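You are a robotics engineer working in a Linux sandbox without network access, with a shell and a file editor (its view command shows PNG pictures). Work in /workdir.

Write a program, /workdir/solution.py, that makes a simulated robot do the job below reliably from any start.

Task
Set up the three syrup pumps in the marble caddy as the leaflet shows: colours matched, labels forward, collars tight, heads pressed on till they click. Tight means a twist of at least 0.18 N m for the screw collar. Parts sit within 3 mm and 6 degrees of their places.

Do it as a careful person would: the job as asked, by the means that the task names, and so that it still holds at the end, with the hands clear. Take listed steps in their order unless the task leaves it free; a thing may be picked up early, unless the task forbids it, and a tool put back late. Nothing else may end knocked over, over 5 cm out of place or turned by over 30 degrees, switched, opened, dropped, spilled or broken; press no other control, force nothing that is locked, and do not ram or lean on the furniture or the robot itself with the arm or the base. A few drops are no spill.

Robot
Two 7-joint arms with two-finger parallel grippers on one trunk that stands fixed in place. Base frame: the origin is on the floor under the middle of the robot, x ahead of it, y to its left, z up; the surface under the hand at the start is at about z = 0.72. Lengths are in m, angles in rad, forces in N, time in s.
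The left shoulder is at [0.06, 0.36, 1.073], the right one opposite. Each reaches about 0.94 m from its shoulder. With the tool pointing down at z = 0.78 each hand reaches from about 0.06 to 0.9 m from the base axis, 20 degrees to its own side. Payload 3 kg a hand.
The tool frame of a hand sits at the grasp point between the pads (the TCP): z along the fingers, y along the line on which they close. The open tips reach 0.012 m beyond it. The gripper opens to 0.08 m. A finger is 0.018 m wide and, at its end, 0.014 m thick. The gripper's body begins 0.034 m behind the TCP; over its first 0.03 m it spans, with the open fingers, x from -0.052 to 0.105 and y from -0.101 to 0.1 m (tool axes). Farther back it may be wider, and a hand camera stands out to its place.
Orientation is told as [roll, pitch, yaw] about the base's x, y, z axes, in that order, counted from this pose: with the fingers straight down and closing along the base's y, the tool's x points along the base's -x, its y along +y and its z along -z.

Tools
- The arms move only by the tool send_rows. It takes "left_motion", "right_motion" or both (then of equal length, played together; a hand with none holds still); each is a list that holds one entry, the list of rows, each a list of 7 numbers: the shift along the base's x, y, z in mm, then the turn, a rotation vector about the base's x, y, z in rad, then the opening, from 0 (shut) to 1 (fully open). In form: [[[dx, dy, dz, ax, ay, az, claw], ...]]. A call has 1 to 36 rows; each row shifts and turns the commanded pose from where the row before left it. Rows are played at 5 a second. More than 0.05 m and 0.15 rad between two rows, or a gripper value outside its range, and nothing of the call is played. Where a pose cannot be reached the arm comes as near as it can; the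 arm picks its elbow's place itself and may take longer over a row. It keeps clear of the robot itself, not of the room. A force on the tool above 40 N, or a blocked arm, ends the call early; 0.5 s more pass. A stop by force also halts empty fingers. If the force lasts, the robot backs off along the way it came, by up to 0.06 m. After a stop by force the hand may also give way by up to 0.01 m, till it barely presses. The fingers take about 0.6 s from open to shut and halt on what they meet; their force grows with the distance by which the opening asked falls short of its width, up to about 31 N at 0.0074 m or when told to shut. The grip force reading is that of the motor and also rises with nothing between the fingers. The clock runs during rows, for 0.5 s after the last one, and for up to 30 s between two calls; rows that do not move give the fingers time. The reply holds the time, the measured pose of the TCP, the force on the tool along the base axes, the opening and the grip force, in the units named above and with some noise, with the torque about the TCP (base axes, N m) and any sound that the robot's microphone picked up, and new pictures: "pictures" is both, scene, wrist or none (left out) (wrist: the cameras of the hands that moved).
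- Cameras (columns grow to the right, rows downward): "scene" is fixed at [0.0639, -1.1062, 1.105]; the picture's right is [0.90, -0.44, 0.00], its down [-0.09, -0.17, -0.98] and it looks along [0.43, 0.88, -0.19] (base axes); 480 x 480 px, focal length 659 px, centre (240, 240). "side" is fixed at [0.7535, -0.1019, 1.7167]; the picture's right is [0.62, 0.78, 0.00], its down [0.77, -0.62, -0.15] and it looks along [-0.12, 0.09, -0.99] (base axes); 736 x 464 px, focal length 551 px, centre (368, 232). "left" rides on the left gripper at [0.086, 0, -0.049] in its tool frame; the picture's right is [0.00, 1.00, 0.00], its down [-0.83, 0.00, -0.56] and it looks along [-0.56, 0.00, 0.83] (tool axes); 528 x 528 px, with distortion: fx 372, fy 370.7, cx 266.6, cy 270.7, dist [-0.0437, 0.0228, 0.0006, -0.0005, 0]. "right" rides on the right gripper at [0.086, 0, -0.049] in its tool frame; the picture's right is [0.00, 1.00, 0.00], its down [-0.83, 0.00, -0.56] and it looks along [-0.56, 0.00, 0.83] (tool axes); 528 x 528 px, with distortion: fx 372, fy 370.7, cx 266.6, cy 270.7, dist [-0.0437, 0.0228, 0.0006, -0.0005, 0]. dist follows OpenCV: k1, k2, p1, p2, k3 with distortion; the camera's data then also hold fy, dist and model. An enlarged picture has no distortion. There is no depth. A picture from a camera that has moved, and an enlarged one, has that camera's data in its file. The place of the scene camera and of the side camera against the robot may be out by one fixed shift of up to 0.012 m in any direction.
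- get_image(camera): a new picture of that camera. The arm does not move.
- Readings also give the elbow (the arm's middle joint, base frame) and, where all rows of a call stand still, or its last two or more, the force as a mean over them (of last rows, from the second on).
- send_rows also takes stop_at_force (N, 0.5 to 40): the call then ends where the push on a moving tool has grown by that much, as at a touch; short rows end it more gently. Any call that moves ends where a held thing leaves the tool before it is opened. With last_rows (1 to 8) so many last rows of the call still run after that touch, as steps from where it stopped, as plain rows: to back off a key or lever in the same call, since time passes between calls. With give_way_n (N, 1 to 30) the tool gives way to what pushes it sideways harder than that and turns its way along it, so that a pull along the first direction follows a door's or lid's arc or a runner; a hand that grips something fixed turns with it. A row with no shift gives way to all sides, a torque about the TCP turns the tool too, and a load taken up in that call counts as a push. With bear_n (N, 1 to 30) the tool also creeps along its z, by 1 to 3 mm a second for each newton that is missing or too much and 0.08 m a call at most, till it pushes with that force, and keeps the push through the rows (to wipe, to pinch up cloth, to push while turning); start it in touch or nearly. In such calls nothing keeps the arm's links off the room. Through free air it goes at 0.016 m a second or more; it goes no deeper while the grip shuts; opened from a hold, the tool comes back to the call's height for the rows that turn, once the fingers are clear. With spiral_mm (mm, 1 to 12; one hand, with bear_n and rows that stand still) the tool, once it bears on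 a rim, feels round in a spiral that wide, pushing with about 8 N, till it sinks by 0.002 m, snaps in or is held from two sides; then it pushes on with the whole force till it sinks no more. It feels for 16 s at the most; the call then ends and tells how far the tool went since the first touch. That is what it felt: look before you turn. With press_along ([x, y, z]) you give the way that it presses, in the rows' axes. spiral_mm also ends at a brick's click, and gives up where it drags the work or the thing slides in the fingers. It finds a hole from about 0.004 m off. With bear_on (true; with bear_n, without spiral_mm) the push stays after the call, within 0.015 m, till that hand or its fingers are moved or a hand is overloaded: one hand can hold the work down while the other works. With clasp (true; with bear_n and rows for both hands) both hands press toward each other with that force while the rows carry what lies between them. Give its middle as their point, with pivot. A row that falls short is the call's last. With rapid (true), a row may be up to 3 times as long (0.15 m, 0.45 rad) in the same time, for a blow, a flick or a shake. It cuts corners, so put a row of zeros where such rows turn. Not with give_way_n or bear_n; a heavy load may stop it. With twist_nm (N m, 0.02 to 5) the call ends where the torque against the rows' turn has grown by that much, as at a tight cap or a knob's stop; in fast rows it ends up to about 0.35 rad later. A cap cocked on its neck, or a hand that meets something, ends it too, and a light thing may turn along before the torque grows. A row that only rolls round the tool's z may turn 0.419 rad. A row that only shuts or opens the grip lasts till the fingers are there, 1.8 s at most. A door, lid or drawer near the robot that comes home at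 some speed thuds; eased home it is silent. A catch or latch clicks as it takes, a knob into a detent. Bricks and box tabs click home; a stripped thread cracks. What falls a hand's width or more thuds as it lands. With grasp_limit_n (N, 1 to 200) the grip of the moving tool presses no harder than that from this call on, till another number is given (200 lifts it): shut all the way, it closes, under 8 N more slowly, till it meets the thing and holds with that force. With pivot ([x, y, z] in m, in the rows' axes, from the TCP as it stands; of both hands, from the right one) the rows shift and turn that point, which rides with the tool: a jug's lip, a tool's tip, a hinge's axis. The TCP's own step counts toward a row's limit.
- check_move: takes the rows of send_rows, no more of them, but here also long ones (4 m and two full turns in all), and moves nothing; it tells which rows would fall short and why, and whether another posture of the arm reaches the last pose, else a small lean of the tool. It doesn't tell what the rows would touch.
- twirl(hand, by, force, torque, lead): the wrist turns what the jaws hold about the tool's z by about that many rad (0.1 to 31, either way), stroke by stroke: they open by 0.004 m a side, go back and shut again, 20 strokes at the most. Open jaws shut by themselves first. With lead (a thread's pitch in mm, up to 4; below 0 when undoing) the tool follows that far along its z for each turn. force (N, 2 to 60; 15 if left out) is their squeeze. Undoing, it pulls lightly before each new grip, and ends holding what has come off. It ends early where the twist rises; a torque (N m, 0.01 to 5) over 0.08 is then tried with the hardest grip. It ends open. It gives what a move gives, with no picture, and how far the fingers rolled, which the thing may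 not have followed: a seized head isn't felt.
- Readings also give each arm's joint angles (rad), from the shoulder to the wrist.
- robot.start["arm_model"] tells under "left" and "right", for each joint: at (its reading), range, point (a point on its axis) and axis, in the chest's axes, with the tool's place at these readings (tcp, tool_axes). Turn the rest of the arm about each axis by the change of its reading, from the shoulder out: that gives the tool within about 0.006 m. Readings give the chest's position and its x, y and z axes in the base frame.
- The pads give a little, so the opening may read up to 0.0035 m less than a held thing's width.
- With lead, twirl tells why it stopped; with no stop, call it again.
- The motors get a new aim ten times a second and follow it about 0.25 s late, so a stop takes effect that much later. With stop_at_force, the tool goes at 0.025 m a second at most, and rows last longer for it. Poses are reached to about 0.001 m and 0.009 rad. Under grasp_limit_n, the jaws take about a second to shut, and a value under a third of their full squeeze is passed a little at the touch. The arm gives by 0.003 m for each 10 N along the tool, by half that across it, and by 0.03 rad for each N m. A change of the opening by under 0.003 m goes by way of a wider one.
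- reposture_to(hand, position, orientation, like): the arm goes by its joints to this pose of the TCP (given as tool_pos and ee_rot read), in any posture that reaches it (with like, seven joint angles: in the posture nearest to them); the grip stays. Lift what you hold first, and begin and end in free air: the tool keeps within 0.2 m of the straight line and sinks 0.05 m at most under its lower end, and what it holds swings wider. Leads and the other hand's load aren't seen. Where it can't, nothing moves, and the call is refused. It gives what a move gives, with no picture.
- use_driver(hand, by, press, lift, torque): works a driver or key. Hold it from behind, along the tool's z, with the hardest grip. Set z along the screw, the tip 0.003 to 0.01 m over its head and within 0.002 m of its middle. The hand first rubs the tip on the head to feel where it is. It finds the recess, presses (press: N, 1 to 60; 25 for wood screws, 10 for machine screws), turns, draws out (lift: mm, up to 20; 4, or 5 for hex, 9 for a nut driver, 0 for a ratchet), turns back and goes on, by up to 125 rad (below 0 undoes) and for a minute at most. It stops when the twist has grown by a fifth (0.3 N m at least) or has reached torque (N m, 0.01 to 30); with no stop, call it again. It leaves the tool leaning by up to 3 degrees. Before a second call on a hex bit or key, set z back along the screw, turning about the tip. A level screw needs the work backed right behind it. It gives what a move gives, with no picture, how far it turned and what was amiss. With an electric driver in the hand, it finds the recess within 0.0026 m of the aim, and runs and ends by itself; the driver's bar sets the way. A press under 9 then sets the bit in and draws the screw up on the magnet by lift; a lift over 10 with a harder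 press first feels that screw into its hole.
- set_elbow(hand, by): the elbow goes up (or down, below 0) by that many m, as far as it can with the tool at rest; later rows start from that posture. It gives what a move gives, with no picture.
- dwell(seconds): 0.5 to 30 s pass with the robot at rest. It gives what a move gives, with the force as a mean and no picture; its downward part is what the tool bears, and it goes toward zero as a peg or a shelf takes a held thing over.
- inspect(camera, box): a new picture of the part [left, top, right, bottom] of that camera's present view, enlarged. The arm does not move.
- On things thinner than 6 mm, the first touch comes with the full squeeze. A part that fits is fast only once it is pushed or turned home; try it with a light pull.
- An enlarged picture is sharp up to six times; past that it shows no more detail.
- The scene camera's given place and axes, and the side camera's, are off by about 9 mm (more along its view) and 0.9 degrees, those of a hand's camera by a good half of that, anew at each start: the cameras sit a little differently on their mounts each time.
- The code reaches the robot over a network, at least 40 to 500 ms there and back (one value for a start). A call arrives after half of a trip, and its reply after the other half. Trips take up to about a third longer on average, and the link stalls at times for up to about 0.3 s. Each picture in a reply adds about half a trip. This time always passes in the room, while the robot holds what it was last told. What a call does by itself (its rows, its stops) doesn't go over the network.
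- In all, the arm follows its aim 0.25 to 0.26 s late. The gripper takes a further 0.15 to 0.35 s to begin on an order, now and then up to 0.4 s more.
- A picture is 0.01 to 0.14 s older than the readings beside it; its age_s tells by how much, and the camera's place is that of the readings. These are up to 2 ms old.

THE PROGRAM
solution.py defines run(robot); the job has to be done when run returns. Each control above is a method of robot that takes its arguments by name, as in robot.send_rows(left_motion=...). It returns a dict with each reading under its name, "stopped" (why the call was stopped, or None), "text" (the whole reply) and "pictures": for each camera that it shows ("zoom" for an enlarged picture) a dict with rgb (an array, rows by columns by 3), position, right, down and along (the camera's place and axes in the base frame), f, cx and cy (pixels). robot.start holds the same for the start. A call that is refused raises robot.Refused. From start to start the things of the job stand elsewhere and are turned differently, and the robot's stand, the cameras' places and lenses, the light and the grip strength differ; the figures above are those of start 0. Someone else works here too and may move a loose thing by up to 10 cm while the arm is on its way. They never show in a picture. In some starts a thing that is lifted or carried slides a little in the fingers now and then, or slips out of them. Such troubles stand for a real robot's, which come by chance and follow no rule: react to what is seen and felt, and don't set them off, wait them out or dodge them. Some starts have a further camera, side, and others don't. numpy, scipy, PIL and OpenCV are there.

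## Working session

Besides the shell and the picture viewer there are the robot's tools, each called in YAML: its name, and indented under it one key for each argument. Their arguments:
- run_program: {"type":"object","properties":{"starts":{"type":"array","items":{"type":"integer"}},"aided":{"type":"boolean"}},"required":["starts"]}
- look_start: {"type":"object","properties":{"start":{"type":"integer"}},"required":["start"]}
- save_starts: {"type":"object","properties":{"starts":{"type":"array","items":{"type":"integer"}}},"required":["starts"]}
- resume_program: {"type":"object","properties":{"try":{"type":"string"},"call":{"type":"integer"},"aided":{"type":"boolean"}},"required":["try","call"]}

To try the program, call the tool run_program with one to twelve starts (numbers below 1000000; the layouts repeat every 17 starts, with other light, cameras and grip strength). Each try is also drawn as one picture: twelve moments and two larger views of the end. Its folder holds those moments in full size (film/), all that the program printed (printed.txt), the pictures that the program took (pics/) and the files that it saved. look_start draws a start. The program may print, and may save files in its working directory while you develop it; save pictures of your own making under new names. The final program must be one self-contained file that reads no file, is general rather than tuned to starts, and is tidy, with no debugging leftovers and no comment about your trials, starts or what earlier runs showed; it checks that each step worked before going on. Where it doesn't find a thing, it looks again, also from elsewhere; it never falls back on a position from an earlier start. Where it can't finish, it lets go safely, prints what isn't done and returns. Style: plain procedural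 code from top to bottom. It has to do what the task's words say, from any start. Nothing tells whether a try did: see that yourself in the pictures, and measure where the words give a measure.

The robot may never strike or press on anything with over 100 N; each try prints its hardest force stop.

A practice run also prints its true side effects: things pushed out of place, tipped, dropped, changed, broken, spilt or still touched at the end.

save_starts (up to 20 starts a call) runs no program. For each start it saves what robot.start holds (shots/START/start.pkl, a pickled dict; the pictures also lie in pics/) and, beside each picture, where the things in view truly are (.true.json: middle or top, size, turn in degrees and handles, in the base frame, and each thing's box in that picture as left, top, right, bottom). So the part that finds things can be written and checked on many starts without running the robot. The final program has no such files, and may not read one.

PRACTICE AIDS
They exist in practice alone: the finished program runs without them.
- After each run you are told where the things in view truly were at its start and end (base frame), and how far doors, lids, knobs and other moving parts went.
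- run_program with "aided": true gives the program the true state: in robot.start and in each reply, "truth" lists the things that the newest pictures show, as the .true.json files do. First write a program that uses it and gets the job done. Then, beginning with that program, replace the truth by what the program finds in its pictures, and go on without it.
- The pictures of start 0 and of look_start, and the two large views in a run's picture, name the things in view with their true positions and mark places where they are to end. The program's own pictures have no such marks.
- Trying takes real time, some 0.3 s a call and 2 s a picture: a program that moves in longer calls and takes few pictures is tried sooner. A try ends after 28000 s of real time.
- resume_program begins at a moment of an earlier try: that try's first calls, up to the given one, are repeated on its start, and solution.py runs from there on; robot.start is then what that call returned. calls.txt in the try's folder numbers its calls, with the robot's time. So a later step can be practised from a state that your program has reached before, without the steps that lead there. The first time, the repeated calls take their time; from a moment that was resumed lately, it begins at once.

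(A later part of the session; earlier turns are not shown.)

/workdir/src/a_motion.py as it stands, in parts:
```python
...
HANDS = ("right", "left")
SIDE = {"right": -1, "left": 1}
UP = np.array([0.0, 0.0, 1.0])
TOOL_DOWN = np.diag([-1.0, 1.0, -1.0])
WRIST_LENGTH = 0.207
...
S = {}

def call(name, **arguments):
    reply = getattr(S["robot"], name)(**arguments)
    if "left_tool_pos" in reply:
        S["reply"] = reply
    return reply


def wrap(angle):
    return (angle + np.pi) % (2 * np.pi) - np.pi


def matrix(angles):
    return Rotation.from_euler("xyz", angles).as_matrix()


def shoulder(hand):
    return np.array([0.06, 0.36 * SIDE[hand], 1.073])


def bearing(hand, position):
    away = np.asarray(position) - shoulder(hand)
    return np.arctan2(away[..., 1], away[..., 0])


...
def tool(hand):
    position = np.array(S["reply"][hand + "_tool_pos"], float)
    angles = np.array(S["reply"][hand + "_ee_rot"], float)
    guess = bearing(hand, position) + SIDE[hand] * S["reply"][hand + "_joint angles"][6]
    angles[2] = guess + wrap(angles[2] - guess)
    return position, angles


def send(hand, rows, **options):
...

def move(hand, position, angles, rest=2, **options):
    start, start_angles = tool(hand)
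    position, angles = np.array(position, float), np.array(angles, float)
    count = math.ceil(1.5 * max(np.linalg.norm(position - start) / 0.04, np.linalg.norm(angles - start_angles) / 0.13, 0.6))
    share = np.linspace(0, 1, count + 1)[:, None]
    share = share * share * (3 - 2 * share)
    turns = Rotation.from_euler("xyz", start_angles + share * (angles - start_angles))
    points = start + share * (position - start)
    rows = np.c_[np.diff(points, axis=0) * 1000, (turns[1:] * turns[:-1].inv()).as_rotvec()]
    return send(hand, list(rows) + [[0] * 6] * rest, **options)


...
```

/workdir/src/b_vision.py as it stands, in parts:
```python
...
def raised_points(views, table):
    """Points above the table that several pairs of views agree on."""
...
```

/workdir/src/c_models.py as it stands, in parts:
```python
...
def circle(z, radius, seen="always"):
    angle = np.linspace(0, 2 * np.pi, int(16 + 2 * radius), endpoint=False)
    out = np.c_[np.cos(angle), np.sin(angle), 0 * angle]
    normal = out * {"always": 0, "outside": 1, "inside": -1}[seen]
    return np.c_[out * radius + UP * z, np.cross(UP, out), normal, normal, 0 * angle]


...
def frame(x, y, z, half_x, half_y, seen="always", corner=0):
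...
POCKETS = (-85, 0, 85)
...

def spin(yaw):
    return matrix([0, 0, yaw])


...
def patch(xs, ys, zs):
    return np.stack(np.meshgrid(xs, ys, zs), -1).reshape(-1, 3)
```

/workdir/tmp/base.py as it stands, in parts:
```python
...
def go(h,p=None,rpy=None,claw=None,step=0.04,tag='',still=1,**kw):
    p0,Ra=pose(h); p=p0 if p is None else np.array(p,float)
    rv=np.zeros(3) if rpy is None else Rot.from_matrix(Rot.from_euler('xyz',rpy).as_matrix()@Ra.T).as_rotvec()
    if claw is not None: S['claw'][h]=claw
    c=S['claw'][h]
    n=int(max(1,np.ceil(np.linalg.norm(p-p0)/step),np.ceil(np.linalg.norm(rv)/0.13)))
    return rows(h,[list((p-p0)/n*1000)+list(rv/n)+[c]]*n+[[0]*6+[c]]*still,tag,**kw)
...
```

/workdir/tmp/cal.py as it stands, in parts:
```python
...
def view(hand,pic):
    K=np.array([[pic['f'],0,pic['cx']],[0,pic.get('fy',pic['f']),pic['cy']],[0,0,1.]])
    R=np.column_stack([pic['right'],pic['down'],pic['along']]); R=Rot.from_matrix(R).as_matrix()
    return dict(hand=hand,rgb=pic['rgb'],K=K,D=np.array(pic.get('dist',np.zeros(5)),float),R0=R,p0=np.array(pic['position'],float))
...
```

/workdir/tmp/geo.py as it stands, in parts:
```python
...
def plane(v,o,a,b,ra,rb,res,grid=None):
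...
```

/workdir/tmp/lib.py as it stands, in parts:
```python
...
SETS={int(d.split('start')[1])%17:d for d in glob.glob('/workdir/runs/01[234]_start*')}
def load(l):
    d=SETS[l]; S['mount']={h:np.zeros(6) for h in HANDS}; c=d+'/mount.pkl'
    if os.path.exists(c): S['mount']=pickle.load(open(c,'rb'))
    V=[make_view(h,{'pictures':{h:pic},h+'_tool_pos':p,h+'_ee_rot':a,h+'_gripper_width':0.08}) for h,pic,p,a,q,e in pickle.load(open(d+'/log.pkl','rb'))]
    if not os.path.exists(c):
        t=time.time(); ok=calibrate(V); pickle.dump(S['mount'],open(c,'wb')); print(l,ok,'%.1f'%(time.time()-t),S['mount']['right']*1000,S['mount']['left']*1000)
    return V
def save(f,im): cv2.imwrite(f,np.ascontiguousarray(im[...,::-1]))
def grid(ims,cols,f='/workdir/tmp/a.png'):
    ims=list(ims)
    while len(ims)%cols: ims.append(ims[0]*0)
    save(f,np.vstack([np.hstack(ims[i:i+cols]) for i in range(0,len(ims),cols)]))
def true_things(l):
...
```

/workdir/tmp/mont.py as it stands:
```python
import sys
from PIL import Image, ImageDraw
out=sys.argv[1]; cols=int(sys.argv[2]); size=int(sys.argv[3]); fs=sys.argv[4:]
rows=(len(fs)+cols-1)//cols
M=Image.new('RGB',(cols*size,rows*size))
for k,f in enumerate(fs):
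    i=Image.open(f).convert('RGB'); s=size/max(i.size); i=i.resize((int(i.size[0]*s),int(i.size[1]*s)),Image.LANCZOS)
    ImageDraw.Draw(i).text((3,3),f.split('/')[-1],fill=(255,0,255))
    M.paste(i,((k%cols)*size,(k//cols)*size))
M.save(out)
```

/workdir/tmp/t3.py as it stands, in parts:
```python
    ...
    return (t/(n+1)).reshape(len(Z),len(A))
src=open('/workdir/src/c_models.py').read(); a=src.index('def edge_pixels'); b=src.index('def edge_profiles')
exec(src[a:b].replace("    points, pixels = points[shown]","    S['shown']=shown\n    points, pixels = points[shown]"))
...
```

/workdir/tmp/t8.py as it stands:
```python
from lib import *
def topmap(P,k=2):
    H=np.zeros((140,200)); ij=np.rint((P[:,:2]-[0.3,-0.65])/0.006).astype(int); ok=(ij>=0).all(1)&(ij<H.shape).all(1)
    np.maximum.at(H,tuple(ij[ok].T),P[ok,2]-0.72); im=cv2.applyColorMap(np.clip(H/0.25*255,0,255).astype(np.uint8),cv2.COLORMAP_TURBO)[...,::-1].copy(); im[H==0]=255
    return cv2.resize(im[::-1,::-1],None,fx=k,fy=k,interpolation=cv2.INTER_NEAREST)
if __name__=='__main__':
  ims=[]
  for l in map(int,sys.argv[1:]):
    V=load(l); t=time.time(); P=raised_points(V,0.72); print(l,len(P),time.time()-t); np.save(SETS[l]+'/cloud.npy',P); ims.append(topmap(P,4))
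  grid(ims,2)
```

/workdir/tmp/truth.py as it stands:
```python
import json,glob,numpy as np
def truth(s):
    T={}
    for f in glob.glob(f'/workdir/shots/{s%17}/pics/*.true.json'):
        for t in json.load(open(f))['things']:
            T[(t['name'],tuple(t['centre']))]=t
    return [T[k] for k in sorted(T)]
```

```bash
cd /workdir && python3 - <<'EOF'
s=open('src/a_motion.py').read()
a=s.index("def call("); b=s.index("def wrap(")
s=s[:a]+'''def call(name, **arguments):
    S["reply"] = getattr(S["robot"], name)(**arguments)
    S["heard"] += str(S["reply"].get("heard") or "")
    return S["reply"]


'''+s[b:]
a=s.index("def move(")
s=s[:a]+'''def route(hand, position, angles):
    """A smooth way to a pose on which the wrist goes straight, so that it stays within reach."""
    start, start_angles = tool(hand)
    count = math.ceil(1.5 * max(np.linalg.norm(position - start) / 0.035, np.linalg.norm(angles - start_angles) / 0.13, 0.6))
    share = np.linspace(0, 1, count + 1)[:, None]
    share = share * share * (3 - 2 * share)
    turns = Rotation.from_euler("xyz", start_angles + share * (angles - start_angles))
    lean = turns.apply(UP * WRIST_LENGTH) * [1, 1, 0]
    return start + lean[0] + share * (position + lean[-1] - start - lean[0]) - lean, turns


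def move(hand, position, angles, rest=2, **options):
    points, turns = route(hand, np.array(position, float), np.array(angles, float))
    rows = np.c_[np.diff(points, axis=0) * 1000, (turns[1:] * turns[:-1].inv()).as_rotvec()]
    return send(hand, list(rows) + [[0] * 6] * rest, **options)


def settle(hand, position, angles, within=0.0005):
    for _ in range(4):
        now, now_angles = tool(hand)
        if np.linalg.norm((now - position) * [1, 1, 0.5]) < within and abs(now_angles - angles).max() < 0.008:
            break
        move(hand, position, angles)


def set_jaws(hand, opening, **options):
    S["claw"][hand] = min(opening / 0.08, 1.0)
    return send(hand, [[0] * 6] * 3, **options)[hand + "_gripper_width"]


def lower(hand, position, angles, force, step):
    """Goes down to a pose step by step, holding the line; tells whether it met something on the way."""
    for _ in range(60):
        now, now_angles = tool(hand)
        drop = min(now[2] - position[2], step)
        if drop < 0.0004:
            break
        shift = np.r_[0.7 * (position - now)[:2], -drop] * 1000
        turn = 0.5 * Rotation.from_matrix(matrix(angles) @ matrix(now_angles).T).as_rotvec()
        count = math.ceil(drop / 0.003)
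        if send(hand, [np.r_[shift, turn] / count] * count, stop_at_force=force)["stopped"]:
            return True
    return False
'''
s=s.replace("S = {}\n",'S = {}\n')
open('src/a_motion.py','w').write(s)

s=open('src/c_models.py').read()
s=s.replace('''

def spin(''','''# The room that each thing takes: outlines at their heights, solid from there down to the height given.
SOLIDS = {
    "caddy": [(frame(0, 0, 34, 131, 43), 0)],
    "bottle": [(frame(0, 0, 100, 23, 23), 0), (circle(128, 12.7), 100)],
    "ring": [(circle(9, 19), 0)],
    "pump": [(circle(112, 3), 0), (circle(114, 12.3), 100), (circle(132, 7), 70), (circle(146, 4), 132)],
    "collar": [(circle(19, 17.5), 0)],
    "head": [(circle(24, 13), 0), (frame(0, -24, 23, 3, 15), 13)],
}


def solids(thing):
    return [thing["p"] + np.vstack([top[:, :3], top[:, :3] * [1, 1, 0] + UP * low]) @ thing["R"].T / 1000
            for top, low in SOLIDS[thing["kind"]]]


def heading(axes):
    return math.atan2(axes[1, 0] - axes[0, 1], axes[0, 0] + axes[1, 1])


def spin(''')
open('src/c_models.py','w').write(s)
EOF
cat > src/d_plan.py <<'EOF'


STEPS = ("bottle", "ring", "pump", "collar", "head")
FLAVOURS = ("chocolate", "caramel", "vanilla")
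# width and height of the grip, the ledge that the fingertips stay above, the height of the whole part,
# and the heights of its foot over the table where it enters its place and where it comes to rest
PARTS = {
    "bottle": {"width": 0.025, "grip": 0.118, "ledge": 0.100, "height": 0.128, "entry": 0.034, "seat": 0.010},
    "ring": {"width": 0.038, "grip": 0.0, "ledge": 0.0, "height": 0.009, "entry": 0.138, "seat": 0.110},
    "pump": {"width": 0.014, "grip": 0.129, "ledge": 0.114, "height": 0.146, "entry": 0.138, "seat": 0.026},
    "collar": {"width": 0.035, "grip": 0.018, "ledge": 0.0, "height": 0.019, "entry": 0.172, "seat": 0.1303},
    "head": {"width": 0.026, "grip": 0.021, "ledge": 0.0, "height": 0.024, "entry": 0.172, "seat": 0.158},
}
TIGHT_COLLAR = 0.1238
FACING = ("bottle", "head")
JAW_ROOM = 0.016
MAP_CORNER, MAP_CELL, MAP_SHAPE = np.array([0.0, -0.9]), 0.002, (700, 900)
MARGINS = ((0.0015, np.inf), (0.005, 4.0), (0.010, 1.5), (0.018, 0.5))
YAWS = np.radians(np.arange(0, 360, 5))
PITCHES = np.arange(-6, 7) / 10


def box_points(xs, ys, zs):
    """Points on the sides of a box in the tool's frame and on its end toward the fingertips."""
    points = patch(*(np.linspace(low, high, math.ceil((high - low) / step) + 1)
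                     for (low, high), step in zip((xs, ys, zs), (0.0065, 0.0065, 0.02))))
    return points[np.isin(points[:, 0], xs) | np.isin(points[:, 1], ys) | (points[:, 2] == zs[1])]


HAND_BODY = np.vstack([box_points((-0.052, 0.035), (-0.102, 0.102), (-0.094, -0.034)),
                       box_points((0.035, 0.107), (-0.02, 0.02), (-0.074, -0.034))]
                      + [circle(z, 55)[::3, :3] / 1000 for z in (-120, -150, -180)])
FINGER = np.vstack([box_points((-0.0095, 0.0095), (0, 0.015), (-0.008, 0.012)),
                    box_points((-0.011, 0.011), (0, 0.026), (-0.034, -0.012))])
BOWL = np.vstack([circle(-60 * math.cos(angle), 60 * math.sin(angle))[::4, :3] for angle in np.arange(0.1, 1.6, 0.24)]) / 1000


def cells(points):
    index = np.clip(np.rint((points[..., :2] - MAP_CORNER) / MAP_CELL), 0, np.array(MAP_SHAPE) - 1).astype(np.int32)
    return index[..., 0], index[..., 1]


def height_map(things, clutter=True):
    top = np.zeros(MAP_SHAPE, np.float32)
    if clutter:
        np.maximum.at(top, cells(S["clutter"]), S["clutter"][:, 2])
        top = cv2.dilate(top, np.ones((3, 3), np.uint8))
    for thing in things:
        for points in solids(thing):
            outline = cv2.convexHull(np.column_stack(cells(points)[::-1]))
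            top = np.maximum(top, cv2.fillConvexPoly(np.zeros_like(top), outline, float(points[:, 2].max())))
    return top


def widened(top, by):
    return cv2.dilate(top, cv2.getStructuringElement(cv2.MORPH_ELLIPSE, (2 * round(by / MAP_CELL) + 1,) * 2))


def obstacles(things):
    top = height_map(things)
    return [widened(top, margin + 0.002) + margin for margin, _ in MARGINS]


def others(*left_out):
    return [thing for thing in S["things"] if not any(thing is other for other in left_out + (S["held"],))]


def wrist_centres(hand, positions, axes):
    end = positions - WRIST_LENGTH * axes[:, :, 2]
    out = end - shoulder(hand)
    out -= axes[:, :, 2] * (out * axes[:, :, 2]).sum(1)[:, None]
    return end, end - 0.088 * out / np.linalg.norm(out, axis=1)[:, None]


def pose_costs(hand, positions, pitches, yaws, opening, maps):
    """How awkward each pose is for reach, wrist range and nearness to things; infinite where it can't be."""
    axes = Rotation.from_euler("xyz", np.c_[0 * yaws, pitches, yaws]).as_matrix() @ TOOL_DOWN
    end, wrist = wrist_centres(hand, positions, axes)
    raised = wrist_centres(hand, np.c_[positions[:, :2], np.maximum(positions[:, 2], S["table"] + 0.3)], axes)[1]
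    stretch = np.maximum(*(np.linalg.norm(point - shoulder(hand), axis=1) for point in (wrist, raised)))
    twist = abs(wrap(yaws - bearing(hand, end) + SIDE[hand] * np.pi / 4))
    costs = (np.maximum(stretch - 0.66, 0) / 0.035) ** 2 + (np.maximum(twist - 2, 0) / 0.6) ** 2 + 0.03 * twist
    costs[(stretch > 0.706) | (stretch < 0.28) | (twist > 2.65)] = np.inf
    live = np.isfinite(costs)
    positions, axes, end, wrist = positions[live], axes[live], end[live], wrist[live]
    span = wrist - shoulder(hand)
    length = np.linalg.norm(span, axis=1)[:, None]
    span /= length
    rise, toward = UP - span * span[:, 2:], (0.3266 ** 2 - 0.3928 ** 2 + length ** 2) / (2 * length)
    elbow = shoulder(hand) + span * toward + rise / np.linalg.norm(rise, axis=1)[:, None] * np.sqrt(0.3266 ** 2 - toward ** 2)
    aside = np.cross(end - wrist, axes[:, :, 2]) / 0.088 * 0.045
    balls = [end, (end + wrist) / 2, wrist + aside, wrist - aside] + [wrist + share * (elbow - wrist) for share in (0.15, 0.3, 0.45)]
    fingers = np.vstack([(FINGER + [0, opening / 2, 0]) * [1, side, 1] for side in (-1, 1)])
    points = np.concatenate([positions[:, None] + np.vstack([fingers, HAND_BODY]) @ axes.transpose(0, 2, 1)]
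                            + [ball[:, None] + BOWL for ball in balls], axis=1)
    index, nearness = cells(points), np.zeros(len(points))
    for top, (_, penalty) in zip(maps[::-1], MARGINS[::-1]):
        nearness[(points[..., 2] < top[index]).any(1)] = penalty
    nearness[points[:, len(fingers):, 2].min(1, initial=9) < S["table"] + 0.008] = np.inf
    costs[live] += nearness
    return costs


def grip_height(kind, pitch):
    return np.maximum(PARTS[kind]["grip"], PARTS[kind]["ledge"] + 0.012 * np.cos(pitch) + 0.009 * abs(np.sin(pitch)) + 0.0015)


def site_costs(kind, foot, things, turn=0.0):
    """The costs of holding an upright part at a place, by hand, pitch and yaw."""
    pitches, yaws = (grid.ravel() for grid in np.meshgrid(PITCHES, YAWS + turn, indexing="ij"))
    positions, maps = foot + UP * grip_height(kind, pitches)[:, None], obstacles(things)
    costs = [pose_costs(hand, positions, pitches, yaws, PARTS[kind]["width"] + JAW_ROOM, maps) + (pitches / 0.33) ** 2
             for hand in HANDS]
    return np.reshape(costs, (2, len(PITCHES), len(YAWS)))


def spout_costs(kind, turn):
    """Keeps the fingers off a head's spout; turn is the head's heading."""
    return np.where((kind == "head") & (abs(np.cos(YAWS - turn)) > 0.68), np.inf, 0)


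def pick_costs(thing, things=None):
    around = [other for other in things or others() if other is not thing and not same_stack(other, thing)]
    return site_costs(thing["kind"], thing["p"], around) + spout_costs(thing["kind"], heading(thing["R"]))


def same_stack(thing, other):
    return thing["pocket"] is not None and thing["pocket"] == other["pocket"]


def placed(kind, pocket):
    return next((thing for thing in S["things"] if thing["kind"] == kind and thing["pocket"] == pocket), None)


def support(kind, pocket):
    return S["caddy"] if kind == "bottle" else placed("bottle" if kind in ("ring", "pump") else "pump", pocket)


def seat(kind, pocket):
    below = support(kind, pocket)
    if below is None or below is S["caddy"]:
        middle = S["caddy"]["p"] + S["caddy"]["R"][:, 0] * POCKETS[pocket] / 1000
    else:
        middle = below["p"] + below["R"][:, 2] * PARTS[below["kind"]]["height"]
    return np.r_[middle[:2], S["table"] + PARTS[kind]["seat"]]


def place_costs(thing, foot, pocket=None, turn=0.0):
    around = [other for other in others(thing) if pocket is None or other["pocket"] != pocket]
    return site_costs(thing["kind"], foot, around, turn)


def best_transfer(thing, picks, foot, pocket=None, goal_heading=None):
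    """The best way to take a part and set it down in one go."""
    turn = 0.0 if goal_heading is None else goal_heading - heading(thing["R"])
    places = place_costs(thing, foot, pocket, turn)
    total = picks + (places.min(2, keepdims=True) if goal_heading is None else places)
    h, i, j = np.unravel_index(total.argmin(), total.shape)
    k = places[h, i].argmin() if goal_heading is None else j
    return {"cost": total[h, i, j], "hand": HANDS[h], "pitch": PITCHES[i], "pick_yaw": YAWS[j], "place_yaw": YAWS[k] + turn,
            "pick_cost": picks.min(), "place_cost": places.min(), "places": places, "turn": turn}


def finished_stacks(kinds):
    return [{"kind": kind, "p": seat(kind, pocket), "R": S["caddy"]["R"], "pocket": pocket} for kind in kinds for pocket in range(3)]


def free_spot(thing):
    """An open spot on the table, among the things of the job, that both hands reach well."""
    top = height_map(others(thing) + finished_stacks(STEPS))
    low, tall = (cv2.distanceTransform((top < S["table"] + height).astype(np.uint8), cv2.DIST_L2, 5) * MAP_CELL
                 for height in (0.004, 0.045))
    (x_low, y_low), (x_high, y_high) = S["extent"]
    spots = patch(np.arange(min(x_low, 0.4), x_high, 0.01), np.arange(y_low, y_high, 0.01), [S["table"]])
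    far = np.maximum(*(np.linalg.norm((spots - shoulder(hand))[:, :2], axis=1) for hand in HANDS))
    costs = (12 * np.maximum(0.075 - low[cells(spots)], 0) + 4 * np.maximum(0.15 - tall[cells(spots)], 0)
             + 4 * np.maximum(far - 0.7, 0) + 0.1 * np.linalg.norm(spots - thing["p"], axis=1))
    return spots[costs.argmin()]


def best_relay(thing, picks, places, goal_heading):
    """The best way to set a part down on a free spot, turned so that it can go on to its place from there."""
    spot = free_spot(thing)
    there, now, options = place_costs(thing, spot), heading(thing["R"]), []
    if goal_heading is None:
        first = (picks.min(2) + there.min(2)).min()
        return first + (there.min(2) + places.min(2)).min(), spot, None
    for steps in range(0, len(YAWS), 2):
        turned = np.roll(there, -steps, axis=2)
        options.append(((picks + turned).min() + (turned + places + spout_costs(thing["kind"], now)).min(), now + YAWS[steps]))
    cost, new_heading = min(options)
    return cost, spot, new_heading
EOF
cd tmp; cat > t9.py <<'EOF'
from lib import *
from t8 import topmap
def world(l):
    T=true_things(l); S.update(table=0.72,held=None)
    S['things']=[dict(kind=q['kind'],p=q['p'],R=spin(q['yaw']),colour=q['colour'],pocket=None) for q in T]
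    S['caddy']=[t for t in S['things'] if t['kind']=='caddy'][0]
    f=SETS[l]+'/cloud.npy'
    if not os.path.exists(f): np.save(f,raised_points(load(l),0.72))
    P=np.load(f); top=height_map(S['things'],False)
    S['clutter']=P[P[:,2]>np.maximum(widened(top,0.016)[cells(P)]+0.012,np.where(widened(top,0.03)[cells(P)]>0,0.745,0))]
    xy=np.array([t['p'][:2] for t in S['things']]); S['extent']=(xy.min(0),xy.max(0))
if __name__=='__main__':
  import itertools
  for l in map(int,sys.argv[1:]):
    world(l); out=''; t0=time.time()
    for kind in STEPS:
        out+=' |'+kind[0].upper()
        for n in range(3):
            todo=[t for t in S['things'] if t['kind']==kind and t['pocket'] is None]; free=[k for k in range(3) if placed(kind,k) is None]
            g=heading(S['caddy']['R']) if kind in FACING else None
            picks=[pick_costs(t) for t in todo]
            plans={(i,k):best_transfer(t,picks[i],seat(kind,k),k,g) for i,t in enumerate(todo) for k in free if t['colour'] in (None,k)}
            pairs=min((list(enumerate(o)) for o in itertools.permutations(free) if all(q in plans for q in enumerate(o))),key=lambda ps:sum(min(plans[q]['cost'],20) for q in ps))
            i,k=max(pairs,key=lambda q:min(plans[q]['place_cost'],20)-min(plans[q]['pick_cost'],30)); pl=plans[i,k]; t=todo[i]
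            out+=' %.1f'%pl['cost']+('%s%+d'%(pl['hand'][0],pl['pitch']*10+np.sign(pl['pitch'])*.1) if pl['pitch'] else '')
            if pl['cost']>2: out+='(%.1f,%.1f;%.1f)'%(pl['pick_cost'],pl['place_cost'],best_relay(t,picks[i],pl['places'],g)[0] if kind!='pump' else 0)
            t.update(p=seat(kind,k),R=S['caddy']['R'],pocket=k)
    print(l,'%ds'%(time.time()-t0),out,flush=True)
EOF
export OMP_NUM_THREADS=1 OPENBLAS_NUM_THREADS=1; (python3 t9.py 0 1 2 3 4 5 6 7 8 > o1.txt &  python3 t9.py 9 10 11 12 13 14 15 16 > o2.txt; wait); cat o1.txt o2.txt
```

```text
0 45s  |B 0.1 0.5l-1 2.3l+2(0.9,0.0;1.3) |R 0.2r+1 1.5 4.2r-1(4.1,0.0;4.2) |P 0.5 0.9r-1 0.5 |C 0.5 0.0 0.5 |H 0.1 0.2 2.2r-3(1.3,0.0;2.2)
1 42s  |B 0.1 0.1 0.9l-2 |R 0.2r-1 infr-6(inf,0.0;inf) infr-6(inf,0.0;inf) |P 0.5 0.5 0.5 |C 1.0l+1 0.0 infr-6(inf,0.5;inf) |H 0.6 infr-6(1.5,0.0;2.1) infr-6(inf,0.0;inf)
2 43s  |B 0.0 0.0 0.9r+1 |R 0.0 1.4l-2 1.6 |P 0.2l-1 0.5 0.5 |C 0.0 5.0(4.5,0.4;5.0) 4.2l-1(4.1,0.0;4.2) |H 0.3r+1 0.4 4.5l+4(2.8,0.0;4.1)
3 30s  |B infr-6(0.1,1.3;2.3) 1.7l-2 2.2r+1(0.1,0.4;0.9) |R 2.9r-3(0.0,2.0;2.9) 0.8r-1 infr-6(2.0,1.2;4.4) |P 4.3l-3(0.5,1.3;0.0) 2.1l-2(0.5,1.0;0.0) 2.6r-3(0.5,0.4;0.0) |C 1.9l-3 1.3r-2 13.7r+6(8.8,1.9;14.9) |H 2.2r-3(0.0,1.4;2.2) 2.4l-2(0.0,1.0;1.7) 0.8r-1
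4 52s  |B 0.0 0.1 1.4r-1 |R 0.0 0.0 5.3l-1(5.2,0.0;5.3) |P 0.6 0.5 1.7l+1 |C 0.0 0.5 1.0 |H 6.2r-3(4.8,0.0;5.7) infr-6(inf,0.0;inf) infr-6(inf,0.0;inf)
5 44s  |B 0.1 0.2r-1 1.3l+2 |R 0.0 0.0 0.5 |P 0.6 0.5 0.9r-1 |C 0.0 0.5 infr-6(inf,0.5;inf) |H 0.1 0.0 infr-6(inf,0.0;inf)
6 43s  |B 0.1 4.5l-4(3.0,0.0;4.4) 5.4l+3(3.8,0.0;4.9) |R 0.2r-1 0.5 5.8r+2(5.4,0.0;5.8) |P 0.5 0.8l-2 3.1l-3(1.8,0.0;0.0) |C 0.0 0.2l-1 infr-6(inf,0.5;inf) |H 0.1 0.1 infr-6(inf,0.0;inf)
7 50s  |B 0.0 0.1 1.4 |R 1.3l-2 1.6 infr-6(inf,0.0;inf) |P 1.0l-1 0.5 0.5 |C 0.0 1.3l-2 infr-6(inf,0.5;inf) |H 0.8r+1 2.4r-2(0.9,0.0;1.3) 2.0r-1(1.9,0.0;2.0)
8 47s  |B 0.0 0.1 0.8l-1 |R 0.0 0.2l-1 1.5 |P 0.5 0.5 0.5 |C 0.2l+1 1.5 4.4(4.4,0.0;4.4) |H 0.0 0.0 0.1
9 50s  |B 0.1 0.2r-1 1.7l+2 |R 0.0 1.8r-1 7.5l+5(4.7,0.0;7.0) |P 0.5 0.5 0.5 |C 0.5 0.0 2.5r-2(2.1,0.0;2.5) |H 1.1r-1 infr-6(inf,0.0;inf) infr-6(inf,0.0;inf)
10 46s  |B 0.0 0.2r-1 3.0l-3(1.9,0.0;3.0) |R 0.0 0.2r-1 0.6 |P 1.5l-2 0.5 0.5 |C 0.0 0.2r-1 infr-6(inf,0.5;inf) |H 0.6 1.1r+1 infr-6(inf,0.0;inf)
11 35s  |B 1.3 2.1r+2(1.1,0.0;1.5) 1.9r-2 |R 0.0 0.5 infr-6(inf,0.0;inf) |P 0.7l-1 0.5 2.0r-2(0.5,0.0;0.0) |C 0.0 1.1 1.6 |H 0.3r-1 3.5r+4(2.0,0.0;3.5) infr-6(inf,0.0;inf)
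12 54s  |B 0.0 0.3l-1 0.2l-1 |R 0.0 0.0 4.5l+4(3.0,0.0;4.5) |P 0.5 0.5 0.5 |C 0.0 0.2l-1 infr-6(inf,0.5;inf) |H 0.1 0.1 0.6
13 42s  |B 0.7l+1 0.0 0.7l-1 |R 0.0 2.1(1.3,0.0;1.3) infr-6(inf,0.5;inf) |P 0.5 0.5 0.8l-1 |C 0.8r-1 0.0 0.7 |H 0.1 infr-6(inf,0.0;inf) infr-6(inf,0.0;inf)
14 45s  |B 0.1 0.3r+1 1.1l-1 |R 0.0 0.0 0.0 |P 0.5 1.1r+1 0.7l-1 |C 0.0 infr-6(inf,0.4;inf) infr-6(inf,0.0;inf) |H 0.0 0.8r-1 1.5
15 52s  |B 0.0 0.5 0.2r-1 |R 0.5 0.5 0.5 |P 0.5 0.5 0.5 |C 0.5 0.2r-1 0.2r-1 |H 0.2 0.0 3.0r+2(2.6,0.0;3.0)
16 55s  |B 0.1 0.1 0.1 |R 0.0 0.1 1.5 |P 0.5 0.5 1.3l-2 |C 0.0 0.5 infr-6(inf,0.5;inf) |H 0.0 0.8r+1 7.5r-4(4.8,0.0;7.0)
```

```bash
cd /workdir && cat src/a_motion.py > solution.py && cat >> solution.py <<'EOF'

import pickle
def run(robot):
    S.update(robot=robot, reply=robot.start, claw={"left": 1.0, "right": 1.0}, heard='')
    log=[]; c=robot.start['pictures']['scene']
    move('left',[0.3,0.6,1.3],[0,0,0])
    for p,dy in (((0.62,-0.30,0.95),0),((0.62,-0.30,0.95),np.pi/2),((0.25,-0.75,0.95),None)):
        p=np.array(p); d=p-c['position']; az=math.atan2(d[1],d[0])
        if dy is None: continue
        move('right',p,[0,0,az-np.pi/2+dy],rest=4)
        q=p+[0,0,0.14]-c['position']; u=c['cx']+c['f']*(q@c['right'])/(q@c['along']); v=c['cy']+c['f']*(q@c['down'])/(q@c['along'])
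        r=robot.inspect(camera='scene',box=[int(max(u-140,0)),int(max(v-140,0)),int(min(u+140,479)),int(min(v+140,479))])
        log.append((list(r['pictures'].values())[0],tool('right'),S['reply']['right_elbow']))
    pickle.dump(log,open('log.pkl','wb'))
EOF
```

```text
(no output)
```

run_program:
  starts: [2]

```text
start 2: the program ran to its end; ended at 15 s after 5 calls; force stops 0; side effects: none; picture: runs/016_start2/film.png
truly, at the start (base frame, m): marble syrup caddy middle [0.653, 0.101, 0.737], turned -90.0 degrees; square chocolate bottle middle [0.435, 0.03, 0.784], turned -176.0 degrees; brown neck ring middle [0.436, 0.101, 0.724], turned 52.0 degrees; syrup pump middle [0.463, 0.32, 0.801], turned -87.0 degrees; square caramel bottle middle [0.747, -0.044, 0.784], turned 111.0 degrees; orange neck ring middle [0.787, 0.251, 0.724], turned -171.0 degrees; syrup pump middle [0.528, 0.323, 0.801], turned -87.0 degrees; square vanilla bottle middle [0.544, 0.161, 0.784], turned -95.0 degrees; yellow neck ring middle [0.691, 0.337, 0.724], turned -1.0 degrees; syrup pump middle [0.593, 0.326, 0.801], turned -87.0 degrees; screw collar middle [0.458, -0.109, 0.729], turned -131.0 degrees; pump head middle [0.587, -0.099, 0.732], turned 46.0 degrees; screw collar middle [0.746, 0.05, 0.729], turned 94.0 degrees; pump head middle [0.723, -0.12, 0.732], turned 126.0 degrees; screw collar middle [0.755, 0.194, 0.729], turned -3.0 degrees; pump head middle [0.663, -0.082, 0.732], turned -170.0 degrees
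truly, at the end (base frame, m): marble syrup caddy middle [0.653, 0.101, 0.737], turned -90.0 degrees; square chocolate bottle middle [0.435, 0.03, 0.784], turned -176.0 degrees; brown neck ring middle [0.436, 0.101, 0.724], turned 52.0 degrees; syrup pump middle [0.463, 0.32, 0.801], turned -87.0 degrees; square caramel bottle middle [0.747, -0.044, 0.784], turned 111.0 degrees; orange neck ring middle [0.787, 0.251, 0.724], turned -171.0 degrees; syrup pump middle [0.528, 0.323, 0.801], turned -87.0 degrees; square vanilla bottle middle [0.544, 0.161, 0.784], turned -95.0 degrees; yellow neck ring middle [0.691, 0.337, 0.724], turned -1.0 degrees; syrup pump middle [0.593, 0.326, 0.801], turned -87.0 degrees; screw collar middle [0.458, -0.109, 0.729], turned -131.0 degrees; pump head middle [0.587, -0.099, 0.732], turned 46.0 degrees; screw collar middle [0.746, 0.05, 0.729], turned 94.0 degrees; pump head middle [0.723, -0.12, 0.732], turned 126.0 degrees; screw collar middle [0.755, 0.194, 0.729], turned -3.0 degrees; pump head middle [0.663, -0.082, 0.732], turned -170.0 degrees
```

```bash
cd /workdir/tmp && cat > t10.py <<'EOF'
import glob,pickle,os
from geo import *
d=sorted(glob.glob('/workdir/runs/*_start2'))[-1]; ims=[]
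for pic,(p,a),e in pickle.load(open(d+'/log.pkl','rb')):
    v=view('s',pic); v['R']=v['R0']; v['p']=v['p0']; s=p-v['p']; s[2]=0; s/=np.linalg.norm(s); r=np.array([s[1],-s[0],0])
    ims.append(plane(v,p,r,[0,0,-1],(-0.22,0.18),(-0.34,0.04),0.0005,0.02)); print(p,a,e)
save('a.png',np.hstack(ims))
EOF
python3 t10.py
```

```text
[ 0.6201 -0.2997  0.9511] [-0.002  0.002 -0.559] [0.2019, -0.3337, 1.3654]
[ 0.6194 -0.2998  0.9482] [-0.002 -0.002  1.009] [0.2034, -0.3438, 1.3675]
```

View /workdir/tmp/a.png

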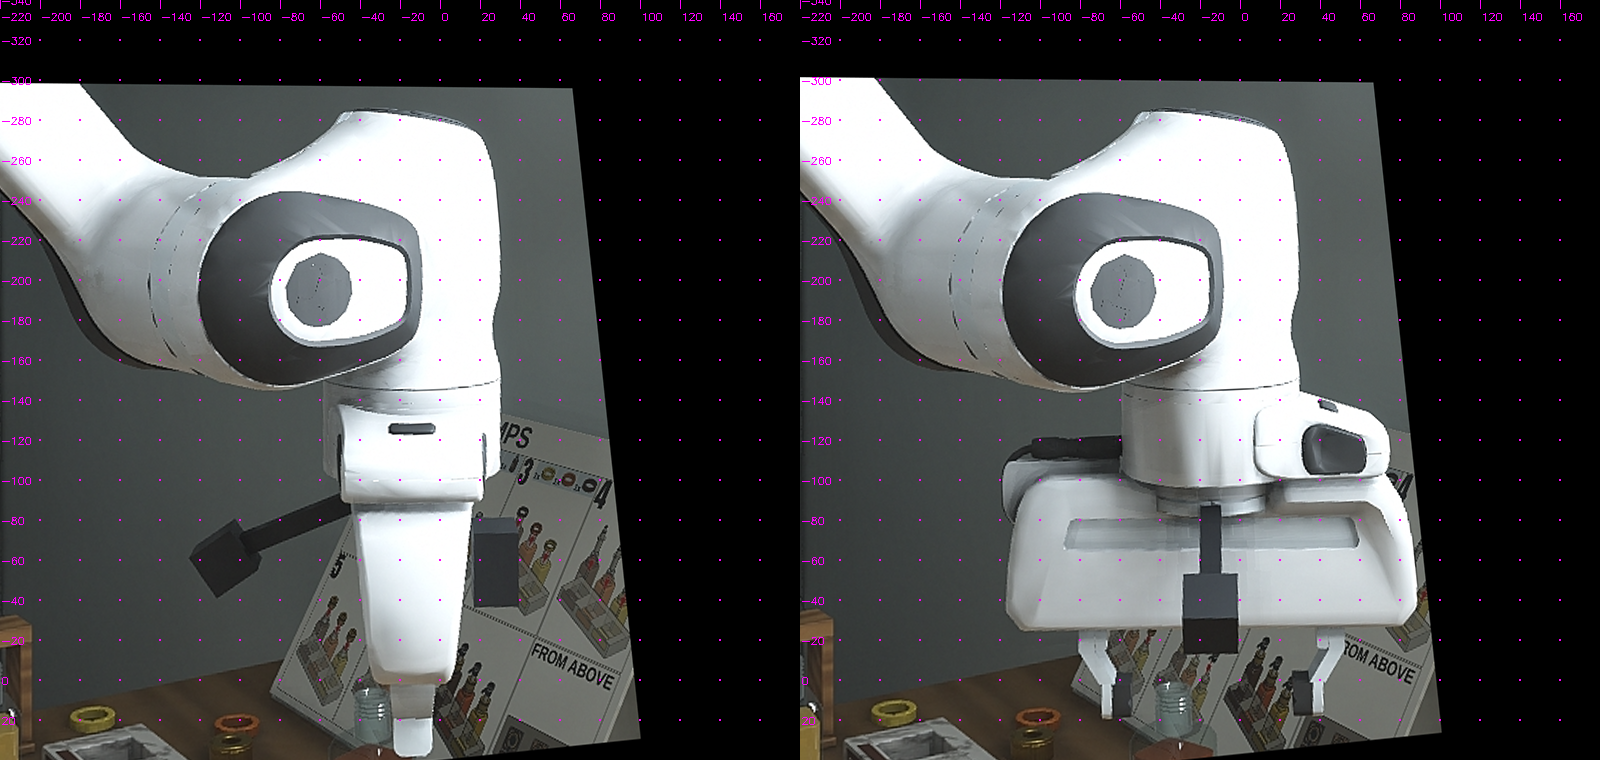

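```bash
cd /workdir && ls runs/012_start19/film | head -20; python3 tmp/mont.py tmp/a.png 3 520 $(ls runs/012_start19/film/* | sed -n '2p;4p;6p;8p;10p;12p')
```

```text
00_0s.png
01_12s.png
02_25s.png
03_32s.png
04_44s.png
05_55s.png
06_69s.png
07_82s.png
08_93s.png
09_99s.png
10_112s.png
11_125s.png
```

View /workdir/tmp/a.png

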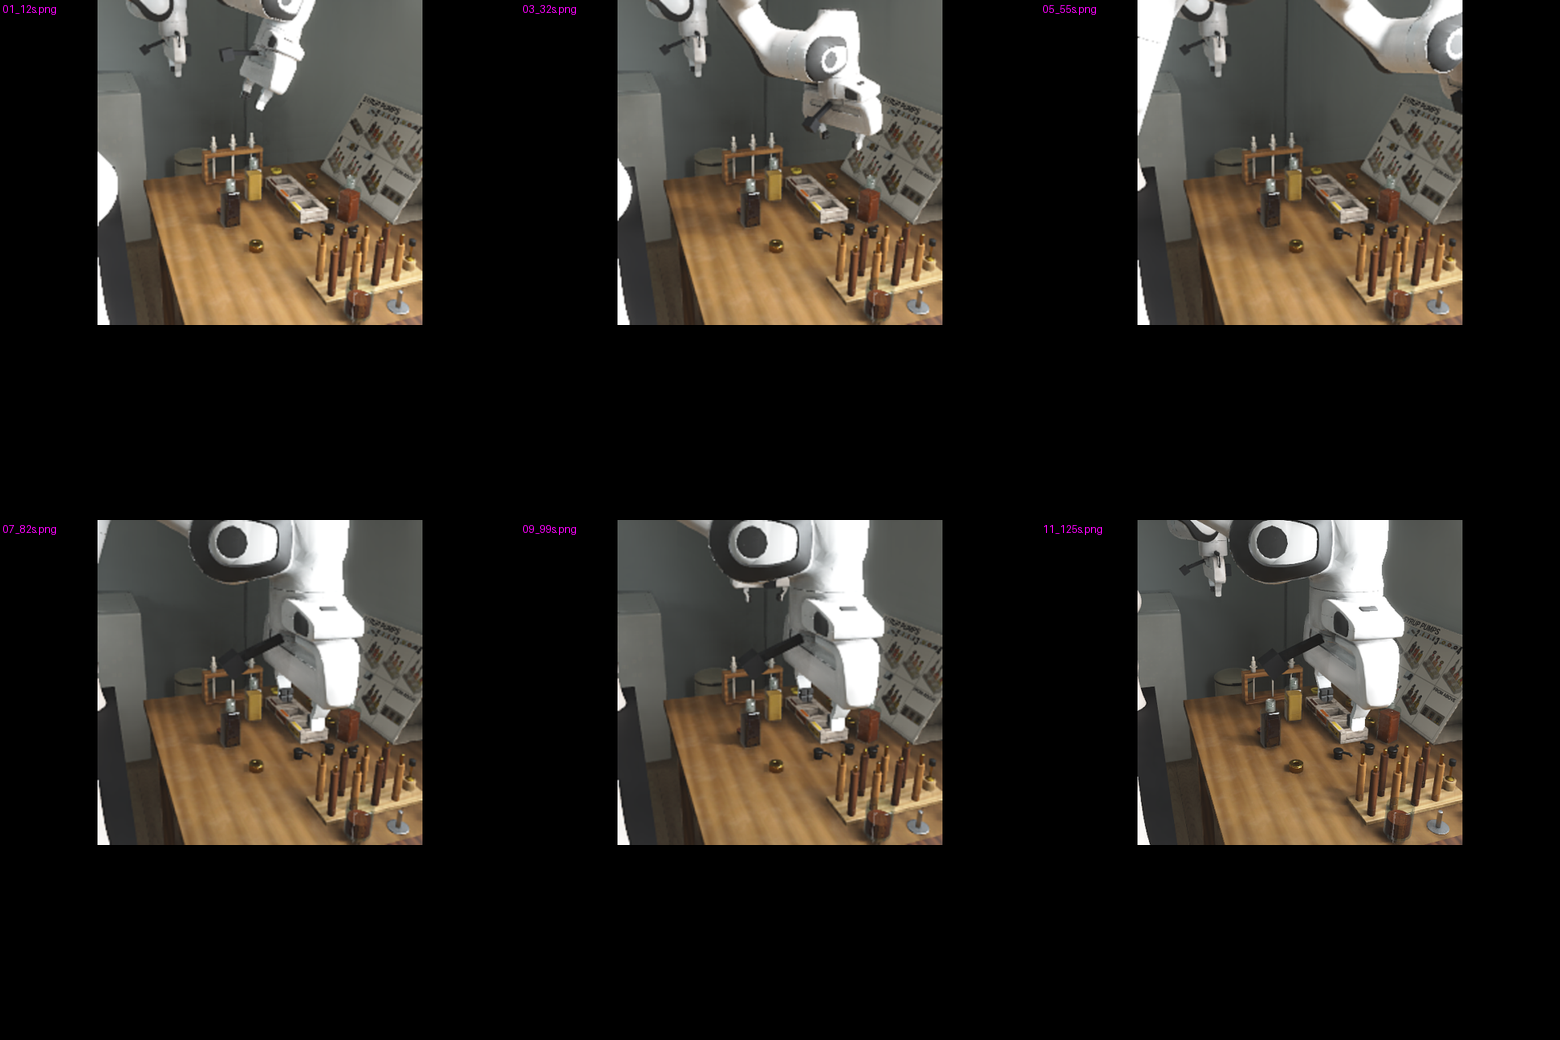

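```bash
cd /workdir && cat src/a_motion.py > solution.py && cat >> solution.py <<'EOF'

import pickle
def run(robot):
    S.update(robot=robot, reply=robot.start, claw={"left": 1.0, "right": 1.0}, heard='')
    log=[]; c=robot.start['pictures']['scene']
    for hand,other in (HANDS,HANDS[::-1]):
        move(other,[0.3,0.6*SIDE[other],1.2],[0,0,0])
        p=np.array([0.72,-0.05,0.95]); az=bearing(hand,p)
        move(hand,p,[0,0,az],rest=4)
        r=robot.get_image(camera='side'); log.append((list(r['pictures'].values())[0],tool(hand),az))
    move('left',[0.3,0.6,1.2],[0,0,0])
    p=np.array((0.62,-0.30,0.95)); d=p-c['position']; az=math.atan2(d[1],d[0])
    move('right',p,[0,0,az+np.pi-2*np.pi*(az+np.pi>3.6)],rest=4)
    q=p+[0,0,0.14]-c['position']; u=c['cx']+c['f']*(q@c['right'])/(q@c['along']); v=c['cy']+c['f']*(q@c['down'])/(q@c['along'])
    r=robot.inspect(camera='scene',box=[int(max(u-140,0)),int(max(v-140,0)),int(min(u+140,479)),int(min(v+140,479))])
    log.append((list(r['pictures'].values())[0],tool('right'),None))
    pickle.dump(log,open('log.pkl','wb'))
EOF
```

```text
(no output)
```

run_program:
  starts: [0]

```text
start 0: the program ran to its end; ended at 45 s after 11 calls; force stops 0; side effects: none; picture: runs/017_start0/film.png
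truly, at the start (base frame, m): marble syrup caddy middle [0.655, -0.055, 0.737], turned -90.0 degrees; square chocolate bottle middle [0.67, 0.138, 0.784], turned 92.0 degrees; brown neck ring middle [0.467, -0.108, 0.724], turned -105.0 degrees; syrup pump middle [0.58, 0.203, 0.801], turned -90.0 degrees; square caramel bottle middle [0.754, 0.022, 0.784], turned 0.0 degrees; orange neck ring middle [0.54, -0.068, 0.724], turned -141.0 degrees; syrup pump middle [0.645, 0.203, 0.801], turned -90.0 degrees; square vanilla bottle middle [0.503, 0.114, 0.784], turned 60.0 degrees; yellow neck ring middle [0.775, -0.147, 0.724], turned 0.0 degrees; syrup pump middle [0.71, 0.203, 0.801], turned -90.0 degrees; screw collar middle [0.697, -0.318, 0.729], turned -134.0 degrees; pump head middle [0.591, -0.331, 0.732], turned 15.0 degrees; screw collar middle [0.561, -0.241, 0.729], turned -19.0 degrees; pump head middle [0.459, -0.273, 0.732], turned 94.0 degrees; screw collar middle [0.522, 0.002, 0.729], turned -136.0 degrees; pump head middle [0.673, -0.231, 0.732], turned 18.0 degrees
truly, at the end (base frame, m): marble syrup caddy middle [0.655, -0.055, 0.737], turned -90.0 degrees; square chocolate bottle middle [0.67, 0.138, 0.784], turned 92.0 degrees; brown neck ring middle [0.467, -0.108, 0.724], turned -105.0 degrees; syrup pump middle [0.58, 0.203, 0.801], turned -90.0 degrees; square caramel bottle middle [0.754, 0.022, 0.784], turned 0.0 degrees; orange neck ring middle [0.54, -0.068, 0.724], turned -141.0 degrees; syrup pump middle [0.645, 0.203, 0.801], turned -90.0 degrees; square vanilla bottle middle [0.503, 0.114, 0.784], turned 60.0 degrees; yellow neck ring middle [0.775, -0.147, 0.724], turned 0.0 degrees; syrup pump middle [0.71, 0.203, 0.801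], turned -90.0 degrees; screw collar middle [0.697, -0.318, 0.729], turned -134.0 degrees; pump head middle [0.591, -0.331, 0.732], turned 15.0 degrees; screw collar middle [0.561, -0.241, 0.729], turned -19.0 degrees; pump head middle [0.459, -0.273, 0.732], turned 94.0 degrees; screw collar middle [0.522, 0.002, 0.729], turned -136.0 degrees; pump head middle [0.673, -0.231, 0.732], turned 18.0 degrees
```

```bash
cd /workdir/tmp && cat > t10.py <<'EOF'
import glob,pickle,os
from geo import *
d=sorted(glob.glob('/workdir/runs/*_start0'))[-1]; ims=[]
for pic,(p,a),az in pickle.load(open(d+'/log.pkl','rb')):
    v=view('s',pic); v['R']=v['R0']; v['p']=v['p0']
    if az is None:
        s=p-v['p']; s[2]=0; s/=np.linalg.norm(s); r=np.array([s[1],-s[0],0]); ims.append(plane(v,p,r,[0,0,-1],(-0.2,0.2),(-0.34,0.06),0.0008,0.04))
    else: ims.append(plane(v,p+[0,0,0.207],[np.cos(az),np.sin(az),0],[np.sin(az),-np.cos(az),0],(-0.3,0.1),(-0.2,0.2),0.0008,0.04))
    print(p,a)
save('a.png',np.hstack([i[:500,:500] for i in ims]))
EOF
python3 t10.py
```

```text
[ 0.7195 -0.0511  0.9499] [0.    0.002 0.438]
[ 0.7188 -0.0508  0.9495] [ 0.002  0.002 -0.55 ]
[ 0.6205 -0.299   0.951 ] [-5.000e-03  1.000e-03 -2.178e+00]
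```

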